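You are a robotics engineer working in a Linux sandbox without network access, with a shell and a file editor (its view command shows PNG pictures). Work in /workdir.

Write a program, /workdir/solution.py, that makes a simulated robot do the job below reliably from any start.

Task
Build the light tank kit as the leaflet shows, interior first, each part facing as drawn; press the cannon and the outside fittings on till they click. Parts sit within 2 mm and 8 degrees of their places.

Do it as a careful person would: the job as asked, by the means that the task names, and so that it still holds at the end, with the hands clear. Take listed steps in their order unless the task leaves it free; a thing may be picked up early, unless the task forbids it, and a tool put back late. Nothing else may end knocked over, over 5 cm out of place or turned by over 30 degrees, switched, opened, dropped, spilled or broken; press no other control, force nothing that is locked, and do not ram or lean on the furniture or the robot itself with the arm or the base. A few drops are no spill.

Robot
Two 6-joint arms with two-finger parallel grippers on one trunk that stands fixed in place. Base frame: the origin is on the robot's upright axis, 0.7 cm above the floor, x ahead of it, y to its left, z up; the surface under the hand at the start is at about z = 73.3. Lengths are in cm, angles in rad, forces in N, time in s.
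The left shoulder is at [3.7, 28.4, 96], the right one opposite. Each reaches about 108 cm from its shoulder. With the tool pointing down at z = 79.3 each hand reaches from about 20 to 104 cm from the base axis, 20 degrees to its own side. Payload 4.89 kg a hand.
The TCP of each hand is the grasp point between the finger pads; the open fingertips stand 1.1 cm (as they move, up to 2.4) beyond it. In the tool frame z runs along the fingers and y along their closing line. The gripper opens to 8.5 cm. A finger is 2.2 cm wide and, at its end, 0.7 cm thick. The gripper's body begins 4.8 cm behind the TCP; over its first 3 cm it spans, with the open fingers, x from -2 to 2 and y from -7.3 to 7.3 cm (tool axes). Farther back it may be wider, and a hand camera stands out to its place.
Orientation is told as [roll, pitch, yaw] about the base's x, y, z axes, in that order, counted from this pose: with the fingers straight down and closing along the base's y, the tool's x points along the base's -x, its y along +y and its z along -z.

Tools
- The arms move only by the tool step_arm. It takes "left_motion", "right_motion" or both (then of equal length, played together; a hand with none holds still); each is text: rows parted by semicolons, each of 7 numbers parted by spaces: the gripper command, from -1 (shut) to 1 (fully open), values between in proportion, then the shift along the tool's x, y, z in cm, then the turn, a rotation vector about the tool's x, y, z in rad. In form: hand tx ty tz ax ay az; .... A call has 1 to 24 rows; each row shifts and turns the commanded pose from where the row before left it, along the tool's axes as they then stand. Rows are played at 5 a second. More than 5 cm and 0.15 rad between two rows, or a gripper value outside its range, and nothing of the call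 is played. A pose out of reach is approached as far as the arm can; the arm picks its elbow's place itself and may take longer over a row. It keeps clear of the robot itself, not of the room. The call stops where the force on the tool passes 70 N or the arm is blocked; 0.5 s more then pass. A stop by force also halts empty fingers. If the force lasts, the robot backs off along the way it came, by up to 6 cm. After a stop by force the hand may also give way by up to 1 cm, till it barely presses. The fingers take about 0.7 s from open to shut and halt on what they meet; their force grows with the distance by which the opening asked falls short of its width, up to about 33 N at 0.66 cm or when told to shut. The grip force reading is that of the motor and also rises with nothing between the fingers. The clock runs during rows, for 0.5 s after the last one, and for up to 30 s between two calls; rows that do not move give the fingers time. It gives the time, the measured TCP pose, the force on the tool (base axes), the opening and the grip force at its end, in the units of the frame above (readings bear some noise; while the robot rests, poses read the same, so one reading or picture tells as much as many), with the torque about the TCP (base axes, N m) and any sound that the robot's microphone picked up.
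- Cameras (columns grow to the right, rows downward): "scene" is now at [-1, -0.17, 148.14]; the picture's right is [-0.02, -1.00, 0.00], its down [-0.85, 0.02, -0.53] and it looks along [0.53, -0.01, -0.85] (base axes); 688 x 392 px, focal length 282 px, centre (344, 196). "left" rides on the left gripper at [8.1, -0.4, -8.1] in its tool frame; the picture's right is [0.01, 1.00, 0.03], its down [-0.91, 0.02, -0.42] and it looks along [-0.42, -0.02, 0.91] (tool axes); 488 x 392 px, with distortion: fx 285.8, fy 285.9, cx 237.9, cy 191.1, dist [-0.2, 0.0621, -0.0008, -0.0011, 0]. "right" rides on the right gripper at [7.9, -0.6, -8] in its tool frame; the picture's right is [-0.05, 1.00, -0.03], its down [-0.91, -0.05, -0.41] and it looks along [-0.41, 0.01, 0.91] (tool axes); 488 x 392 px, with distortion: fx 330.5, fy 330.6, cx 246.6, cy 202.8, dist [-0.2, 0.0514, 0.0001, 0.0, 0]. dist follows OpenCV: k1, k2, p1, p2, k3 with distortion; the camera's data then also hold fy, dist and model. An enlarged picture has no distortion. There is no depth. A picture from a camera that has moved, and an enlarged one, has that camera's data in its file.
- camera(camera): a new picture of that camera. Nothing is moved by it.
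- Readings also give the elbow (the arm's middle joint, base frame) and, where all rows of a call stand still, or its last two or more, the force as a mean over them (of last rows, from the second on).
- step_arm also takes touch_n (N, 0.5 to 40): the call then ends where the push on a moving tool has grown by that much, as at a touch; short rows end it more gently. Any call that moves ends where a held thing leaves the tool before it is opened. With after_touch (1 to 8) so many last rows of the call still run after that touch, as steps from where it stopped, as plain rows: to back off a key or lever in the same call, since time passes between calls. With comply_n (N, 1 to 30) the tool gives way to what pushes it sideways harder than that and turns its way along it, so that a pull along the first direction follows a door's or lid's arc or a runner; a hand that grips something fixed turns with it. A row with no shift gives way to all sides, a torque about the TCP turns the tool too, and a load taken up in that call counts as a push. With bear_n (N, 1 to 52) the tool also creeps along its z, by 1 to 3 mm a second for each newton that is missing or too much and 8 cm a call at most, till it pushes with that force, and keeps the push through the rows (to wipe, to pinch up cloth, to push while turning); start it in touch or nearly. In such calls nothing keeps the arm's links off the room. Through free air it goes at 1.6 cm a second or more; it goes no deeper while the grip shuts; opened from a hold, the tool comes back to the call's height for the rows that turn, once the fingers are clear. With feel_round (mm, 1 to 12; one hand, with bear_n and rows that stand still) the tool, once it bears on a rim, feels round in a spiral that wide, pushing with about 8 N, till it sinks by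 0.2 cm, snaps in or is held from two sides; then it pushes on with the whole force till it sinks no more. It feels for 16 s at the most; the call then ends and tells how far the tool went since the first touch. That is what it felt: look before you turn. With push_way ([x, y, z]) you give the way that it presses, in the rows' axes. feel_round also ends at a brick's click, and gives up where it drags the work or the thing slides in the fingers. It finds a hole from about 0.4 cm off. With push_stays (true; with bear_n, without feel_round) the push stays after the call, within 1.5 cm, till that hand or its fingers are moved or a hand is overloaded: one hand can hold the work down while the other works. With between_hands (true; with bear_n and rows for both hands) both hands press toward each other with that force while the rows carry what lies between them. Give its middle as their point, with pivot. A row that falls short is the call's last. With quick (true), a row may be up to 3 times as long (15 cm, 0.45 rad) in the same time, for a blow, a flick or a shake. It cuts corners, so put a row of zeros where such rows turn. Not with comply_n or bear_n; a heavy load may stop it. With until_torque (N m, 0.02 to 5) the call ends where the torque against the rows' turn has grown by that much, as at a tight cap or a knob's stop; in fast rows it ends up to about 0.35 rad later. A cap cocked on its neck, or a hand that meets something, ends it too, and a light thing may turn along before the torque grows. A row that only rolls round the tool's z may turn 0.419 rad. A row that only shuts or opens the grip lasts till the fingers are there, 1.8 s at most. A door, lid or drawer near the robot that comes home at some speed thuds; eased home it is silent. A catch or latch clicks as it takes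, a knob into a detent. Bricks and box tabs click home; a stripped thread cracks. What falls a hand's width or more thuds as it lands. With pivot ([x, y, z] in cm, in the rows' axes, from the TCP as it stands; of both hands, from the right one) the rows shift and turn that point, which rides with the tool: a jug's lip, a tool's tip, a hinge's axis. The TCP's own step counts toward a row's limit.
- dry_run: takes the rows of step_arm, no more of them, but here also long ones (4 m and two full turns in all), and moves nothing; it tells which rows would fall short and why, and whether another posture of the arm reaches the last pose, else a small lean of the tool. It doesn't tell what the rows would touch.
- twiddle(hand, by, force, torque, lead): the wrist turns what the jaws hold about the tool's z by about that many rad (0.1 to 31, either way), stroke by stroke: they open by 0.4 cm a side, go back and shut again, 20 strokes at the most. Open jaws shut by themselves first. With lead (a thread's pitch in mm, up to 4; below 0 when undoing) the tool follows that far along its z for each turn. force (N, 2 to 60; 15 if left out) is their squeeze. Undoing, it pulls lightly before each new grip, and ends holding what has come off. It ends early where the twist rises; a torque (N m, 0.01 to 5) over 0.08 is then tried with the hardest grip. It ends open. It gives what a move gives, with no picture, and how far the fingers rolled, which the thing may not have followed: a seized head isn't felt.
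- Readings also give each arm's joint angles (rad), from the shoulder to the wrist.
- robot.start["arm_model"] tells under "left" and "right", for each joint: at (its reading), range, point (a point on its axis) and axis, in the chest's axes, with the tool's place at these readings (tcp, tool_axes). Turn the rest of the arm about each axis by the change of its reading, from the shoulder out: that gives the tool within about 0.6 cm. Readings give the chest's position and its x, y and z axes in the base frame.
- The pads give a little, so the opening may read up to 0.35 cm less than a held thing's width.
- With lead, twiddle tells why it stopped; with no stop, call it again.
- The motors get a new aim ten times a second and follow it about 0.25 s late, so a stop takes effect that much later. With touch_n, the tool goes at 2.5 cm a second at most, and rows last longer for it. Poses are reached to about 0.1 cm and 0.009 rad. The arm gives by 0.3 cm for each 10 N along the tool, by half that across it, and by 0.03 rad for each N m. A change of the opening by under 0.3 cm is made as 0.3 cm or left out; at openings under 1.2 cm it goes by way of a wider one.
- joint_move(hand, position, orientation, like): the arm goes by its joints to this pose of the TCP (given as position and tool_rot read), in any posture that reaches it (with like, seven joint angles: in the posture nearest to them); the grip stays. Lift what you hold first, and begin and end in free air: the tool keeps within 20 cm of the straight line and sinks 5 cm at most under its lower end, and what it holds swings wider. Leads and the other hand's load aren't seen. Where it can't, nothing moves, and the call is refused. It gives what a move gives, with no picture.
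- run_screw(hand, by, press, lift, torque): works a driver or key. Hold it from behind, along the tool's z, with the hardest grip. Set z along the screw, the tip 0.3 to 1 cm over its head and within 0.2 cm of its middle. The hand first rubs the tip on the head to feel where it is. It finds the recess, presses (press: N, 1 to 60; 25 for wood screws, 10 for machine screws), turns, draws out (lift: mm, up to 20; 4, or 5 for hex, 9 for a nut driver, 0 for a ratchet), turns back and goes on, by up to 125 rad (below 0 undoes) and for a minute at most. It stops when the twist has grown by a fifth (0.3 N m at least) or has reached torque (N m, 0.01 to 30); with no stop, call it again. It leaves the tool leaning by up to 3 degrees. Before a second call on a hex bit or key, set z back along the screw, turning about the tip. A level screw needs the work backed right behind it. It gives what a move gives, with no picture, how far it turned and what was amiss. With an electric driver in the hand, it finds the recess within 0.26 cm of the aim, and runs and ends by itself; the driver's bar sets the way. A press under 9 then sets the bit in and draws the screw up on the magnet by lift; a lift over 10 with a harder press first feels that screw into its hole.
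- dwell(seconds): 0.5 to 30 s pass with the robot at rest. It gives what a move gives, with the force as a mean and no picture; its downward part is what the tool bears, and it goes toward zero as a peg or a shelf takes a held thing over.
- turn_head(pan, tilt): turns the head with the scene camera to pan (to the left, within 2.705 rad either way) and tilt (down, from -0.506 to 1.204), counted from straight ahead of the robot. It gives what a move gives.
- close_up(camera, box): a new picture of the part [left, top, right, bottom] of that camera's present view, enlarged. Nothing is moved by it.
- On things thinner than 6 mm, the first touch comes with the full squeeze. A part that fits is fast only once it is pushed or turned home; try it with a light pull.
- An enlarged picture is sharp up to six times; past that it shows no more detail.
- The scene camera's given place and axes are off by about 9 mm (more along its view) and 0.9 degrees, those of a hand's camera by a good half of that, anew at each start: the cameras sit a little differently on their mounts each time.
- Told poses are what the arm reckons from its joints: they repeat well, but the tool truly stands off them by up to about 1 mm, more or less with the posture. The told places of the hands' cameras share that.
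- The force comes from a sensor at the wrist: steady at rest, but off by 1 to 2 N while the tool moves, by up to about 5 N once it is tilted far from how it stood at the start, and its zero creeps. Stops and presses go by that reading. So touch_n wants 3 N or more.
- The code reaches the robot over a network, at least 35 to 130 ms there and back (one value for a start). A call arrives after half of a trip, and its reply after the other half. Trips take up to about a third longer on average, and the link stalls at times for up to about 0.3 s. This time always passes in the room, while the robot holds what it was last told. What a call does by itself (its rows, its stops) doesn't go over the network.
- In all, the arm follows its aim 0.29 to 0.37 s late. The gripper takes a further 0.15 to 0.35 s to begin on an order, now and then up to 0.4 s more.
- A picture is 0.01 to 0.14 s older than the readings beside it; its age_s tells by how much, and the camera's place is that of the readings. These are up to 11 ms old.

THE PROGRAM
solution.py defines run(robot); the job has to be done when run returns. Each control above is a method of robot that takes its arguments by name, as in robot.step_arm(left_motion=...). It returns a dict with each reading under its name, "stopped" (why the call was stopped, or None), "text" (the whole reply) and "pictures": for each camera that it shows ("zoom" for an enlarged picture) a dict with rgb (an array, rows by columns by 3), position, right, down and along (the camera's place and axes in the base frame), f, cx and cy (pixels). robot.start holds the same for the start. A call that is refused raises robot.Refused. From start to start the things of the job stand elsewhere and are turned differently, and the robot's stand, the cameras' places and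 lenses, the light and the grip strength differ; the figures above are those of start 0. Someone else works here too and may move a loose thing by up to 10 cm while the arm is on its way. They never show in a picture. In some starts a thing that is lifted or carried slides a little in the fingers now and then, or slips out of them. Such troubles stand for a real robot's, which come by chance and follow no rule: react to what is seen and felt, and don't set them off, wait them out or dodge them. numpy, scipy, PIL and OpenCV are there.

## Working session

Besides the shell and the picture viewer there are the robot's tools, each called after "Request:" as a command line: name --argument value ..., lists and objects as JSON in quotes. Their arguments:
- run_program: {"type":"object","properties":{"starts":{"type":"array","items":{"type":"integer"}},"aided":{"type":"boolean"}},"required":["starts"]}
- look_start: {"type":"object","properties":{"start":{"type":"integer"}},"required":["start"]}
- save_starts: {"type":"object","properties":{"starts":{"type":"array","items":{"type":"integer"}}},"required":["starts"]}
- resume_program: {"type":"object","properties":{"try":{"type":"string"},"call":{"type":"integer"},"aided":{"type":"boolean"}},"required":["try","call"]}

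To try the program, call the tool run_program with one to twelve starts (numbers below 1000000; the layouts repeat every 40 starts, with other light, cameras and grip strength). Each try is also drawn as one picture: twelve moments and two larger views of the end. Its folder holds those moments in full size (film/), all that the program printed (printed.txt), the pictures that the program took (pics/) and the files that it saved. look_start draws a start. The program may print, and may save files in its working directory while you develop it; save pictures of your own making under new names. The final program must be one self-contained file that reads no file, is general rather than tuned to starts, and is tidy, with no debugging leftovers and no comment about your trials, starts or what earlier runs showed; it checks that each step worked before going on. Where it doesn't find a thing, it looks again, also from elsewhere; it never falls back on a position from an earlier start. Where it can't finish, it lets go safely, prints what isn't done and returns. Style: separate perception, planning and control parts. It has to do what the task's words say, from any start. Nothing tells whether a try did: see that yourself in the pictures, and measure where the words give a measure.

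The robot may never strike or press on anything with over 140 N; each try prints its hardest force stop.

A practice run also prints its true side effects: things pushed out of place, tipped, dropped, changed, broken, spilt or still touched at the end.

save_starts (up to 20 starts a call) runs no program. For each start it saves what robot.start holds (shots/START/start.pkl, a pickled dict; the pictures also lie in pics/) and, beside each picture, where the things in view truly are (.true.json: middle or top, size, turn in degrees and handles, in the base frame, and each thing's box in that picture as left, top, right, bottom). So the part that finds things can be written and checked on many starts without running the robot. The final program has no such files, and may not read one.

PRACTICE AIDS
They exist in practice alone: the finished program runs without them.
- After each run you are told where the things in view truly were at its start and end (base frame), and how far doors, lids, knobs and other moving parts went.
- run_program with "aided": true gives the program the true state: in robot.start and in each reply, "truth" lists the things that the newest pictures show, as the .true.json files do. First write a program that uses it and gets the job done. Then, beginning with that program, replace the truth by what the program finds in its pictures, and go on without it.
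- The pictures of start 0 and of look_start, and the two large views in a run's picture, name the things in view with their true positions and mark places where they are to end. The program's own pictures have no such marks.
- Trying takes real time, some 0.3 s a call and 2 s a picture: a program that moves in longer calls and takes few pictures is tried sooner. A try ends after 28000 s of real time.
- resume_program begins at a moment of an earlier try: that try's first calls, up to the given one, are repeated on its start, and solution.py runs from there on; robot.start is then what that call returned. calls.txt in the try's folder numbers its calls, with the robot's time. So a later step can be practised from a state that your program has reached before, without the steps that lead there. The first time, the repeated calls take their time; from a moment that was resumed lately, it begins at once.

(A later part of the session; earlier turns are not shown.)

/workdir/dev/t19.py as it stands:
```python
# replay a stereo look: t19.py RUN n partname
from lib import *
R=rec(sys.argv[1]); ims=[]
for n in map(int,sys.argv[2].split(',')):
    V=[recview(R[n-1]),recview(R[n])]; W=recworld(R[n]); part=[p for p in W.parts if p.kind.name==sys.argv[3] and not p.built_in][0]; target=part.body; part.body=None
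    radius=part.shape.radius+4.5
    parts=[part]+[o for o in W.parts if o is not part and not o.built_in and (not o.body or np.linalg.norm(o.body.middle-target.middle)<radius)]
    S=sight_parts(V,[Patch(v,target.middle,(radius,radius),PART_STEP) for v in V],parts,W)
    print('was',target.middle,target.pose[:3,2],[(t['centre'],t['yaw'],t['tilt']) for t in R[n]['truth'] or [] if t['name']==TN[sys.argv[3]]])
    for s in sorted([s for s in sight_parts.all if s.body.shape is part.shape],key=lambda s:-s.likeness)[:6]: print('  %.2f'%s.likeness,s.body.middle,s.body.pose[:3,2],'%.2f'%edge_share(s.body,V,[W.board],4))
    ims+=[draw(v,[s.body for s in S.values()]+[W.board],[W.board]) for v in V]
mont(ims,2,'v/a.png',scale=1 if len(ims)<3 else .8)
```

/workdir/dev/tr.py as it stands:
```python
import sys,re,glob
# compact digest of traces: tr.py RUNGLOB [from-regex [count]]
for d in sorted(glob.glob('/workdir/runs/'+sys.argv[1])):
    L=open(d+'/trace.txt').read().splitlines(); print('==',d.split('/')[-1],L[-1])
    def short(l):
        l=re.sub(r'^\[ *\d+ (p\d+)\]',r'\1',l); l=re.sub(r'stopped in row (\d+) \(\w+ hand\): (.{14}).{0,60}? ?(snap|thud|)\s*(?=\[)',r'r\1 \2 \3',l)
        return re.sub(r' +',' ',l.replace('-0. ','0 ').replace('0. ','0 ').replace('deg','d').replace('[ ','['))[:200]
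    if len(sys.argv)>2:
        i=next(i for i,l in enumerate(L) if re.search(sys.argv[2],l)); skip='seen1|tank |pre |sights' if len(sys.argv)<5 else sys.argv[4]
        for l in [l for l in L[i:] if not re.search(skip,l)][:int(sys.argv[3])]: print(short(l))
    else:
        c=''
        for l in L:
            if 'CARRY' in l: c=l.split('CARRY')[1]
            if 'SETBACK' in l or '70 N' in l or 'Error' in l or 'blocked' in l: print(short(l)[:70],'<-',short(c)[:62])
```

```bash
cd /workdir/dev && ls -la src && wc -l src/* && wc -l e_.py && cat ed.py && cat build.py
```

```text
total 132
drwxr-xr-x 2 agent agent  4096 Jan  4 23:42 .
drwxr-xr-x 4 agent agent  4096 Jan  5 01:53 ..
-rw-r--r-- 1 agent agent 10815 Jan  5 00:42 a_geometry.py
-rw-r--r-- 1 agent agent  1506 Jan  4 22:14 b_solids.py
-rw-r--r-- 1 agent agent  6019 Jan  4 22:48 c_shapes.py
-rw-r--r-- 1 agent agent  5735 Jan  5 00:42 d_kit.py
-rw-r--r-- 1 agent agent  4349 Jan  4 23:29 e_robot.py
-rw-r--r-- 1 agent agent  9606 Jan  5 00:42 f_fitting.py
-rw-r--r-- 1 agent agent 15433 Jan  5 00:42 g_finding.py
-rw-r--r-- 1 agent agent  5954 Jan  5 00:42 h_room.py
-rw-r--r-- 1 agent agent  9446 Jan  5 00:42 i_motion.py
-rw-r--r-- 1 agent agent 11183 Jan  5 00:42 j_grasping.py
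-rw-r--r-- 1 agent agent  6786 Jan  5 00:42 k_control.py
-rw-r--r-- 1 agent agent 14500 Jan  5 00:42 l_job.py
   267 src/a_geometry.py
    37 src/b_solids.py
   139 src/c_shapes.py
   123 src/d_kit.py
    86 src/e_robot.py
   198 src/f_fitting.py
   281 src/g_finding.py
   111 src/h_room.py
   185 src/i_motion.py
   209 src/j_grasping.py
   143 src/k_control.py
   330 src/l_job.py
  2109 total
333 e_.py
import glob
def sub(f,a,b):
    f=glob.glob(f'/workdir/dev/src/{f}_*.py')[0] if len(f)==1 else f
    s=open(f).read(); assert s.count(a)==1,(f,a,s.count(a)); open(f,'w').write(s.replace(a,b))
def between(f,a,z,b):
    f=glob.glob(f'/workdir/dev/src/{f}_*.py')[0] if len(f)==1 else f
    s=open(f).read(); assert s.count(a)==1,(f,a,s.count(a)); i=s.index(a); j=s.index(z,i+len(a)) if z else len(s); open(f,'w').write(s[:i]+b+s[j:])
import sys,glob,re
s=''.join(open(f).read() for f in sorted(glob.glob('/workdir/dev/src/*.py')))
if 'final' in sys.argv: s=''.join(l for l in s.splitlines(True) if not l.rstrip().endswith('# DEV'))
else: s+=open('/workdir/dev/tracing.py').read()+''.join(open(f).read() for f in sys.argv[1:])
compile(s,'solution.py','exec'); open('/workdir/solution.py','w').write(s); print(len(s.splitlines()),'lines')
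```

```bash
cd /workdir/dev && cat e_.py
```

```text
from ed import *
# shapes
sub('b','def peg(','''def holes(x, y):
    """The holes in a part's foot that take the pegs: one in the middle, or two on either side of it."""
    return [rod('track', 0.3, -0.005, 0, facets=12).at(*place) for place in {(x, y), (-x, -y)}]


def peg(''')
sub('c',"rod('blue', 1.2, -1.7, 1.7, Y).at(z=2.2),","rod('blue', 1.2, -1.7, 1.7, Y).at(z=2.2), *holes(0, 1.0),")
sub('c',"block('iron', 1.2, 1.3, (0, 1.4)),","block('iron', 1.2, 1.3, (0, 1.4)), *holes(0, 0.7),")
sub('c',"block('lining', 1.7, 1.6, (0, 2.1)),","block('lining', 1.7, 1.6, (0, 2.1)), *holes(0, 0.9),")
sub('c',"rod('black', 0.51, 2.4, 3.38, facets=12)]","rod('black', 0.51, 2.4, 3.38, facets=12), *holes(0, 1.15)]")
sub('c',"rod('brass', 0.3, 3.5, 3.75),","rod('brass', 0.3, 3.5, 3.75), *holes(0, 1.2),")
sub('c',"rod('black', 0.35, 3.4, 3.7),","rod('black', 0.35, 3.4, 3.7), *holes(0, 0.8),")
sub('c',"0.125, (0, 3.42))","0.125, (0.01, 3.42))")
sub('c',"(side * 3.5, side * 4.7), (0, 1.2)) for side in SIDES]","(side * 3.5, side * 4.7), (0, 1.2)) for side in SIDES] + holes(0, 4.1)")
sub('c',"*(peg(4.0, side * 0.65, 0.6) for side in SIDES)]","*(peg(4.0, side * 0.65, 0.6) for side in SIDES), *holes(1.3, 0)]")
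sub('c',"*(piece.at(z=1.12) for piece in barrel)]","*(piece.at(z=1.12) for piece in barrel), *holes(0, 0.65)]")
sub('c',"(0.5, 1.6)], facets=32),","(0.5, 1.6)], facets=32), *holes(0, 0),")
sub('c',"block('black', 1.1, 0.6, (0, 0.8)),","block('black', 1.1, 0.6, (0, 0.8)), *holes(0.55, 0),")
sub('c',"(0.4, 1.3)], facets=36)]","(0.4, 1.3)], facets=36), *holes(0, 0)]")
sub('c',"block('tan', 2.23, 0.92, (0, 1.53)),","block('tan', 2.23, 0.92, (0, 1.53)), *holes(1.3, 0),")
sub('c',"rod('orange', 0.85, -1.8, 1.8, X).at(z=1.6)]","rod('orange', 0.85, -1.8, 1.8, X).at(z=1.6), *holes(0.9, 0)]")
sub('d',"[solid.moved(part.seat) for solid in part.shape.solids]","[solid.moved(part.seat) for solid in part.shape.solids\n                                           if solid.points[:, 2].max() > 0.01]")
sub('a','''    @cached_property
    def skeleton(self):
        """Points along''','''    @cached_property
    def firm(self):
        """The shape without its thin trimmings."""
        return Shape([solid for solid in self.solids if np.ptp(solid.points, axis=0).min() > 0.545])

    @cached_property
    def skeleton(self):
        """Points along''')
sub('j',"    firm = Shape([solid for solid in shape.solids if np.ptp(solid.points, axis=0).min() > 0.545])\n","")
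sub('j',"    families = [grasps_on(firm, spin @ DOWN @ turn(Y * pitch * np.pi / 12)) for spin in spins for pitch in range(24)]","    families = [grasps_on(shape.firm, spin @ DOWN @ turn(Y * pitch * np.pi / 12))\n                for spin in spins for pitch in range(24)]")
sub('e','-0.94 < stretch','-0.9 < stretch')
sub('i','5 * max(abs(stance.stretch) - 0.85, 0)','5 * max(stance.stretch - 0.85, -0.8 - stance.stretch, 0)')
sub('d','''    looks: int = 0
    lost_at: np.ndarray = None
''','''    lost_at: np.ndarray = None                     # where it left the fingers, till it is seen again
    looks: list = field(default_factory=list)      # from where it has been looked at
''')
open('src/d_kit.py','a').write('''def any_turns(symmetry, count=70):
    """Rotations that bring directions from all round a shape upright."""
    heights, angles = np.linspace(1, -1, count), np.arange(count) * np.pi * (3 - np.sqrt(5)) % (2 * np.pi)
    return [turn(turn_between(turn(Z * angle) @ [np.sqrt(1 - height ** 2), 0, height], Z))
            for height, angle in zip(heights, angles) if angle < 2 * np.pi / min(symmetry, 4) or height == -1]


''')
# calibration
sub('f',"each camera's error on its mount, and the worst view's misfit.\n\n    Sights are (camera, view, the body of nominal size as fitted to that view alone), the best first.","and each camera's error on its mount.\n\n    Sights are (camera, view, the body as fitted to that view alone), the best first.")
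between('f','    def misfits(',None,'''    def misfit(values):
        frame, size, errors = unpack(values)
        terms = [(values[5:].reshape(-1, 2, 3) / [[1.2], [70]]).ravel()]
        for (camera, view, body), match, weight in zip(sights, matches, weights):
            view.frame = view.told @ errors[camera]
            pixels = view.project(apply(frame, size * apply(inverse(body.pose), match.points)))
            offsets = weight * ((pixels - match.pixels) * match.normals).sum(1)
            terms.append(offsets / (1 + offsets @ offsets / 0.1 ** 2) ** 0.25)
        return np.concatenate(terms)

    first = np.r_[sights[0][2].pose[:3, 3], heading(sights[0][2].pose[:3, 0]), 1, np.zeros(6 * len(cameras))]
    return unpack(least_squares(misfit, first, ftol=1e-4).x)


''')
sub('h','def sight_leaflet(','''def measure_hull(views, hull):
    """The hull, its size and the cameras' errors from (camera, view) pairs; None unless nearly all agree."""
    sights, size = agreeing_sights(views, hull), 1.0
    for reaches in ((0.8, 0.5, 0.3, 0.15, 0.08, 0.05), (0.3, 0.15, 0.08, 0.05), (0.1, 0.05)):
        if {sight[0] for sight in sights} != {camera for camera, _ in views}:
            return None
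        frame, factor, errors = calibrate(sights)
        hull, size = Body(hull.shape.scaled(factor), frame), size * factor
        for camera, view in views:
            view.frame = view.told @ errors[camera]
        sights = [(camera, view, fit(hull, [view], (), reaches, LOOSE)) for camera, view in views]
        sights = [(camera, view, body) for camera, view, body in sights if edge_share(body, [view]) > 0.5]
    measure_hull.seen = [(c[0], round(edge_share(hull, [v]), 2)) for c, v in views], len(sights)  # DEV
    return (hull, size, errors) if len(sights) >= len(views) - 2 else None


def sight_leaflet(''')
between('l','        sights = agreeing_sights(views, hull)','        self.world = sight_room(self.eyes.from_head(), hull)\n        self.world.parts','''        measures = measure_hull(views, hull)
        if not measures:
            raise Setback('its views do not agree')
        hull, size, self.eyes.errors = measures
        self.eyes.greens = {camera: green_of(hull, [view for name, view in views if name == camera])
                            for camera in self.eyes.errors}
''')
between('tracing.py',"_wrap(_G, 'agreeing_sights'","_wrap(_G, 'sight_parts'","""_wrap(_G, 'measure_hull', lambda r, *a: r and _say('CAL', r[0].pose[:3, 3], '%.2f size %.4f' % (np.degrees(heading(r[0].pose[:3, 0])), r[1]), ' '.join('%s%.2f' % x for x in measure_hull.seen[0]), measure_hull.seen[1], {k: _d(e, np.eye(4)) for k, e in r[2].items()}))
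""")
sub('h',"    agreeing_sights.seen = sights  # DEV\n","")
# finding
between('g','def stereo_sighting(','def overlap','''def stereo_sighting(body, views, world, others, reaches=(0.5, 0.25, 0.1, 0.05)):
    """A body fitted to several views. It is less likely the more it floats or is sunk into something."""
    likeness, body = part_sighting(fit(body, views, others, reaches), views, others)
    firm = Body(body.shape.firm, body.pose)
    unfooted = np.clip(0, *(gap(each.skeleton, [world.table, *others], 1.0) for each in (body, firm)))
    for level in (world.level, world.table.pose[2, 3]):
        if abs(level - body.bottom) < 0.3 and firm.bottom - body.bottom < 0.1:
            body = slid_to(body, np.mean([view.eye for view in views], axis=0), level)
    return Sighting(likeness / (1 + (unfooted / 0.42) ** 4), body)


def part_sighting(body, views, others):
    """A sighting that favours parts that stand upright, the more so the fewer the views."""
    return Sighting(sighting(body, views, others).likeness * (1 - 0.15 / len(views) ** 2 * (not body.upright)), body)


''')
sub('a','''    def moved(self, motion):
        return Body(''','''    @property
    def bottom(self):
        return self.points[:, 2].min()

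    @property
    def upright(self):
        return self.pose[2, 2] > 0.8

    def moved(self, motion):
        return Body(''')
sub('g','(level - body.points[:, 2].min()) / sight[2]','(level - body.bottom) / sight[2]')
sub('j','.min() - body.points[:, 2].min()','.min() - body.bottom')
sub('g','''                starts = [seen.body for seen in fitted if seen.likeness > 0.15]
                starts += [part.body for part in parts if part.shape is shape and part.body]
                fitted = [stereo_sighting(body, views, world, known) for body in starts]
''','''                starts = [seen.body for seen in fitted if seen.likeness > 0.15]
                starts += [part.body for part in parts if part.shape is shape and part.body]
                fitted = [stereo_sighting(body, views, world, known) for body in starts]
                fitted += [stereo_sighting(body, views, world, known) for body in flips(best(fitted).body)]
''')
sub('g','def overlap(','''def flips(body):
    """The body turned half round each of its axes, in which poses it may look much the same."""
    return [Body(body.shape, body.pose @ turned_about(body.shape.firm.middle, axis * np.pi))
            for axis in np.eye(3) if body]


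def overlap(''')
sub('g','def faced_by_rivets(','''def sight_stray(views, part, spot, extent, world):
    """The best sighting of a part that may lie any way up near a spot, also on or in the tank."""
    step, known = max(PART_STEP, part.shape.radius / 8), [world.board, *world.things(without=part)]
    finder, rough = Finder(part.shape, any_turns(part.kind.symmetry), part.kind.symmetry, step), []
    for view, height in itertools.product(views[-2:], np.arange(1, world.tank.shape.high[2] + 3, 2.5)):
        patch = Patch(view, np.r_[spot[:2], world.level + height], (extent, extent), step)
        room = world.tank.distance(patch.places.reshape(-1, 3), 3.0).reshape(patch.open.shape)
        patch.open = (room > -0.5) & ((room < 3.0) | (height < 2))
        patch.narrow(world.table, known[2:])
        rough += [(*seen, view) for seen in finder.proposals(patch, 10)] if patch.open.any() else []
    fitted = [sighting(fit(body, [view], known, (0.6, 0.4, 0.25, 0.12), TUMBLED), [view], known)
              for _, body, view in rough]
    seen = best(stereo_sighting(seen.body, views, world, known, (0.8, 0.5, 0.25, 0.1, 0.05))
                for seen in sorted(fitted, key=lambda seen: -seen.likeness)[:20])
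    sight_stray.seen = rough, fitted  # DEV
    return best([seen] + [stereo_sighting(body, views, world, known) for body in flips(seen.body)])


def faced_by_rivets(''')
between('g','def sight_load(',None,'''def sight_load(view, load, tool, tank):
    """A held part as the hand's camera shows it: as it was taken, slid down, or swung about the grip."""
    def fitted(motion, reaches, slack):
        body = fit(load.moved(motion), [view], [tank], reaches, slack, 4, tool[:3, :3])
        return Sighting(edge_share(body, [view], [tank], 4), body)

    firm = fitted(np.eye(4), (0.15, 0.08, 0.05), HELD)
    slides = [fitted(shift(-Z * drop), (0.3, 0.15, 0.08, 0.05), SLIDING) for drop in (0.3, 0.7, 1.1, 1.5)]
    slid = best(seen for seen in slides if seen.body.middle[2] < load.middle[2] - 0.17)
    swung = best(fitted(turned_about(apply(tool, 1.5 * Z), tool[:3, 1] * angle), (0.6, 0.3, 0.15, 0.08), SWINGING)
                 for angle in (-0.5, -0.25, -0.1, 0.1, 0.25, 0.5))
    sight_load.seen = [s for s in (firm, slid, swung) if s.body]  # DEV
    straight = slid if slid.likeness > firm.likeness + 0.02 else firm
    return swung.body if swung.likeness > straight.likeness + 0.18 else straight.body


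def sight_seated(view, part, world):
    """A part at or near its seat as one view shows it, or None; the tank's pose is brought up to date."""
    world.tank = fit(world.tank, [view], [world.seated(part)], (0.4, 0.2, 0.08), LEVEL)
    seated, askew = (sighting(fit(world.seated(part), [view], [world.tank], reaches, slack, 4), [view], [world.tank])
                     for reaches, slack in (((0.15, 0.08, 0.05), STANDING), ((0.6, 0.4, 0.2, 0.1, 0.05), FREE)))
    likeness, body = askew if askew.likeness > 1.15 * seated.likeness + 0.03 else seated
    sight_seated.seen = seated, askew  # DEV
    return body if likeness > 0.3 else None


def sits(body, part, world, leeway=0.2):
    """Whether a body is within some leeway and 8 degrees of a part's seat, in any turn that looks the same."""
    offs = [inverse(seated.pose) @ body.pose for seated in world.seatings(part)] if body else []
    return any(np.linalg.norm(off[:3, 3] * [1, 1, 0.7]) < leeway and np.linalg.norm(turn_vector(off)) < np.radians(8)
               for off in offs)


''')
sub('f','SLIDING = np.array([0.002, 0.2, 0.01, 0.5, 0.1, 0.5])','SLIDING = np.array([0.002, 0.002, 0.01, 0.01, 0.1, 0.5])\nSWINGING = np.array([0.002, 0.2, 0.01, 0.5, 0.1, 0.5])\nTUMBLED = np.array([0.3, 0.3, 0.3, 2.0, 2.0, 2.0])')
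sub('d','''    def build_in(self''','''    def seatings(self, part):
        """A part at its seat, in each of the turns in which it looks the same."""
        spins = np.arange(part.kind.symmetry) * 2 * np.pi / part.kind.symmetry
        return [Body(part.shape, self.tank.pose @ part.seat @ pose(turn(Z * spin))) for spin in spins]

    def build_in(self''')
between('j','    @cached_property\n    def _seats','    @cached_property\n    def ideal','')
sub('j',"        self.strain, self.taking =","        self.seats = world.seatings(part)\n        self.strain, self.taking =")
sub('j',"None, self._seats","None, self.seats"); sub('j',"start, self._seats","start, self.seats")
sub('i','''def stereo_viewpoints(target, world, hindrances, tools, distance=24.0):
    """Yields pairs of poses for looks at a body from two sides, as (side, poses), the handiest first."""
''','''def stereo_viewpoints(target, world, hindrances, tools, looks, distance=24.0):
    """An arm and two poses for looks at a body from two sides, unlike some earlier looks; or None."""
''')
sub('i','''            options.append((cost, side, pair))
''','''            eye = np.mean([apply(tool, CAMERA_PLACE) for tool in pair], axis=0)
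            options.append((cost + sum(3 * np.exp(-np.square((eye - look) / 12).sum()) for look in looks), side, pair))
''')
sub('i','''            yield side, pair
''','''            return side, pair
    return None
''')
between('i','def search_spots','def resting_pose','''def search_spots(world):
    """Where the hands look for a part that the head doesn't see, from the tank outward."""
    spots = [spot for spot in work_area(world, 15.0) if not world.leaflet.is_near(spot + 5 * Z, -3)]
    return sorted(spots, key=lambda spot: np.linalg.norm(spot - world.tank.middle))


''')
between('l','    def look_closely(','    # ---- Handling','''    def look_closely(self, target, radius, looks):
        """Two views of a body and what lies round it, from a hand; the place is added to the looks."""
        tools = {side: arm.tool for side, arm in self.arms.items()}
        viewpoints = stereo_viewpoints(target, self.world, self.hindrances(), tools, looks)
        if not viewpoints:
            return []
        arm, views = self.take_turn(viewpoints[0]), []
        for tool in viewpoints[1]:
            self.travel(arm, tool, WIDEST)
            views.append(self.eyes.from_hand(arm, target.middle, radius))
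        looks.append((views[0].eye + views[1].eye) / 2)
        return views

    def inspect(self, part, target, radius, likely=True):
        """Looks for a part round a body, and measures its neighbours; tells whether it is there.

        A part that isn't plainly upright is looked at from another side too. Where it is likely
        to be, it is sought in any pose.
        """
        world, views = self.world, []
        self.choose_rests(target.middle)
        parts = [part] + [other for other in world.parts if other is not part and not other.built_in
                          and (not other.body or np.linalg.norm(other.body.middle - target.middle) < radius)]
        for _ in range(2):
            views += self.look_closely(target, radius, part.looks)
            patches = [Patch(view, target.middle, (radius, radius), PART_STEP) for view in views]
            sightings = sight_parts(views, patches, parts, world)
            seen = sightings.get(part, NOTHING)
            if seen.likeness > 0.45 and seen.body.upright or seen.likeness < 0.3 and not likely:
                break
        if views and seen.likeness < 0.45 and (likely or seen.body or world.tank.is_near(target.middle, 6)):
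            sightings[part] = best([seen, sight_stray(views, part, target.middle, radius, world)])
        part.body = None
        self.note({other: seen for other, seen in sightings.items() if seen.likeness > 0.3})
        if part.body and part.kind.rivets and part.body.upright:
            part.body = faced_by_rivets(part, views)
        return part.body is not None

    def find(self, part):
        """Measures where a part lies; if it isn't where it was, it is searched for."""
        def is_round(spot, likely):
            spot = np.r_[spot[:2], self.world.level]
            return self.inspect(part, Body(part.shape, shift(spot)), 11.0, likely) and is_there()

        def is_there():
            supposed = part.body
            if not self.inspect(part, supposed, part.shape.radius + 4.5):
                part.mirages.append(supposed.middle)
            return part.body is not None

        lost_at, part.lost_at = part.lost_at, None
        if part.body and is_there() or lost_at is not None and is_round(lost_at, True):
            return
        for _ in range(2):
            self.take_stock()
            if part.body and is_there():
                return
        if not any(is_round(spot, False) for spot in search_spots(self.world)):
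            raise Setback('it is nowhere to be seen')

''')
sub('g',"def sighting(","NOTHING = Sighting(0.0, None)\n\n\ndef sighting(")
sub('g',"'likeness body')\n\n\nNOTHING","'likeness body')\nNOTHING")
sub('g',"default=Sighting(0.0, None))","default=NOTHING)")
sub('l','''        self.find(part)
        carry =''','''        self.find(part)
        if sits(part.body, part, self.world) and (part.clicked or not part.kind.clicks):
            return self.world.build_in(part)
        carry =''')
sub('d','''    built_in: bool = False
''','''    built_in: bool = False
    clicked: bool = False
''')
sub('k',"        self.clicked = False\n","")
sub('k',"            self.clicked |= any(sound in str(self.reading.get('heard')) for sound in ('snap', 'click'))\n","            if self.part and any(sound in str(self.reading.get('heard')) for sound in ('snap', 'click')):\n                self.part.clicked = True\n")
s=open('src/l_job.py').read().replace('arm.clicked','part.clicked'); open('src/l_job.py','w').write(s)
between('l','        part.lost_at = arm.load.middle\n','def run(robot)','''        arm.let_go()
        arm.rise(6.0)
        seen = sight_seated(self.eyes.from_hand(arm, carry.goal.middle, 7.0), part, world)
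        if sits(seen, part, world, 0.35 if part.clicked else 0.2):
            world.build_in(part)
        else:
            part.body = seen or world.seated(part)


''')
sub('l','''        arm.grasp = Grasp(inverse(load.pose) @ arm.tool, arm.grasp.width)
''','''        swing = np.linalg.norm(turn_vector(inverse(arm.load.pose) @ load.pose))
        arm.grasp = Grasp(inverse(load.pose) @ arm.tool, arm.grasp.width)
        if swing > 0.1:
            raise Setback('it has turned in the fingers')
''')
sub('l','tool_at(nudge - 0.4 * Z), stride=0.15)','tool_at(nudge - 0.8 * Z), stride=0.15)')
between('l','    def travel(','        tools = route(','''    def travel(self, arm, goal, opening=None):
        if opening and abs(opening - arm.asked_opening) > 0.01:
            arm.asked_opening = opening
        elif np.abs(apply(arm.tool, arm.outline) - apply(goal, arm.outline)).max() < 0.2:
            return
''')
sub('l','''        arm.asked_opening = carry.opening
        self.travel(arm, approach(part.body.pose @ grasp.hold, 4.5))''','''        self.travel(arm, approach(part.body.pose @ grasp.hold, 4.5), carry.opening)''')
between('tracing.py',"_wrap(_G, 'sight_seated'","_wrap(_G, 'trimmed'","""_wrap(_G, 'sight_seated', lambda r, v, p, w: _say('  seated' + ' NOT' * (not sits(r, p, w)), ' | '.join('%.2f %s' % (s.likeness, _d(s.body.pose, w.seated(p).pose)) + '*' * (s.body is r) for s in sight_seated.seen)))
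_wrap(_G, 'sight_stray', lambda s, v, p, *a: _say(' STRAY %s %.2f' % (p.kind.name, s.likeness), s.body and (s.body.middle.round(1), s.body.pose[:3, 2])))
_wrap(Arm, 'follow', lambda r, a, tools, **k: r and np.abs(a.tool - tools[-1])[:3, 3].max() > .35 and _say('  SHORT', a.side, tools[-1][:3, 3], _d(a.tool, tools[-1]), np.array(posture(a.side, tools[-1], False)[:3]), a.reading['text'][:200].replace('\\n', ' ')))
""")
between('tracing.py',"_wrap(_G, 'trimmed'",'def _sighting','')
sub('tr.py',"or 'blocked' in l:","or 'blocked' in l or 'SHORT' in l or 'NOT' in l or 'STRAY' in l:")
sub('t17.py',"stereo_viewpoints(p.body,W,H,rest)","stereo_viewpoints(p.body,W,H,rest,[])"); sub('t17.py',"k,pr=vp[0]","k,pr=vp")
sub('t19.py',"target=part.body; part.body=None","target=part.body")
```

```bash
cd /workdir/dev && mkdir -p bak && cp -r src bak/src_a && cp tracing.py tr.py t17.py t19.py bak/ && sed -i "s/^sub('b','def peg('/sub('c','def peg('/" e_.py && python e_.py && echo OK
```

```text
OK
```

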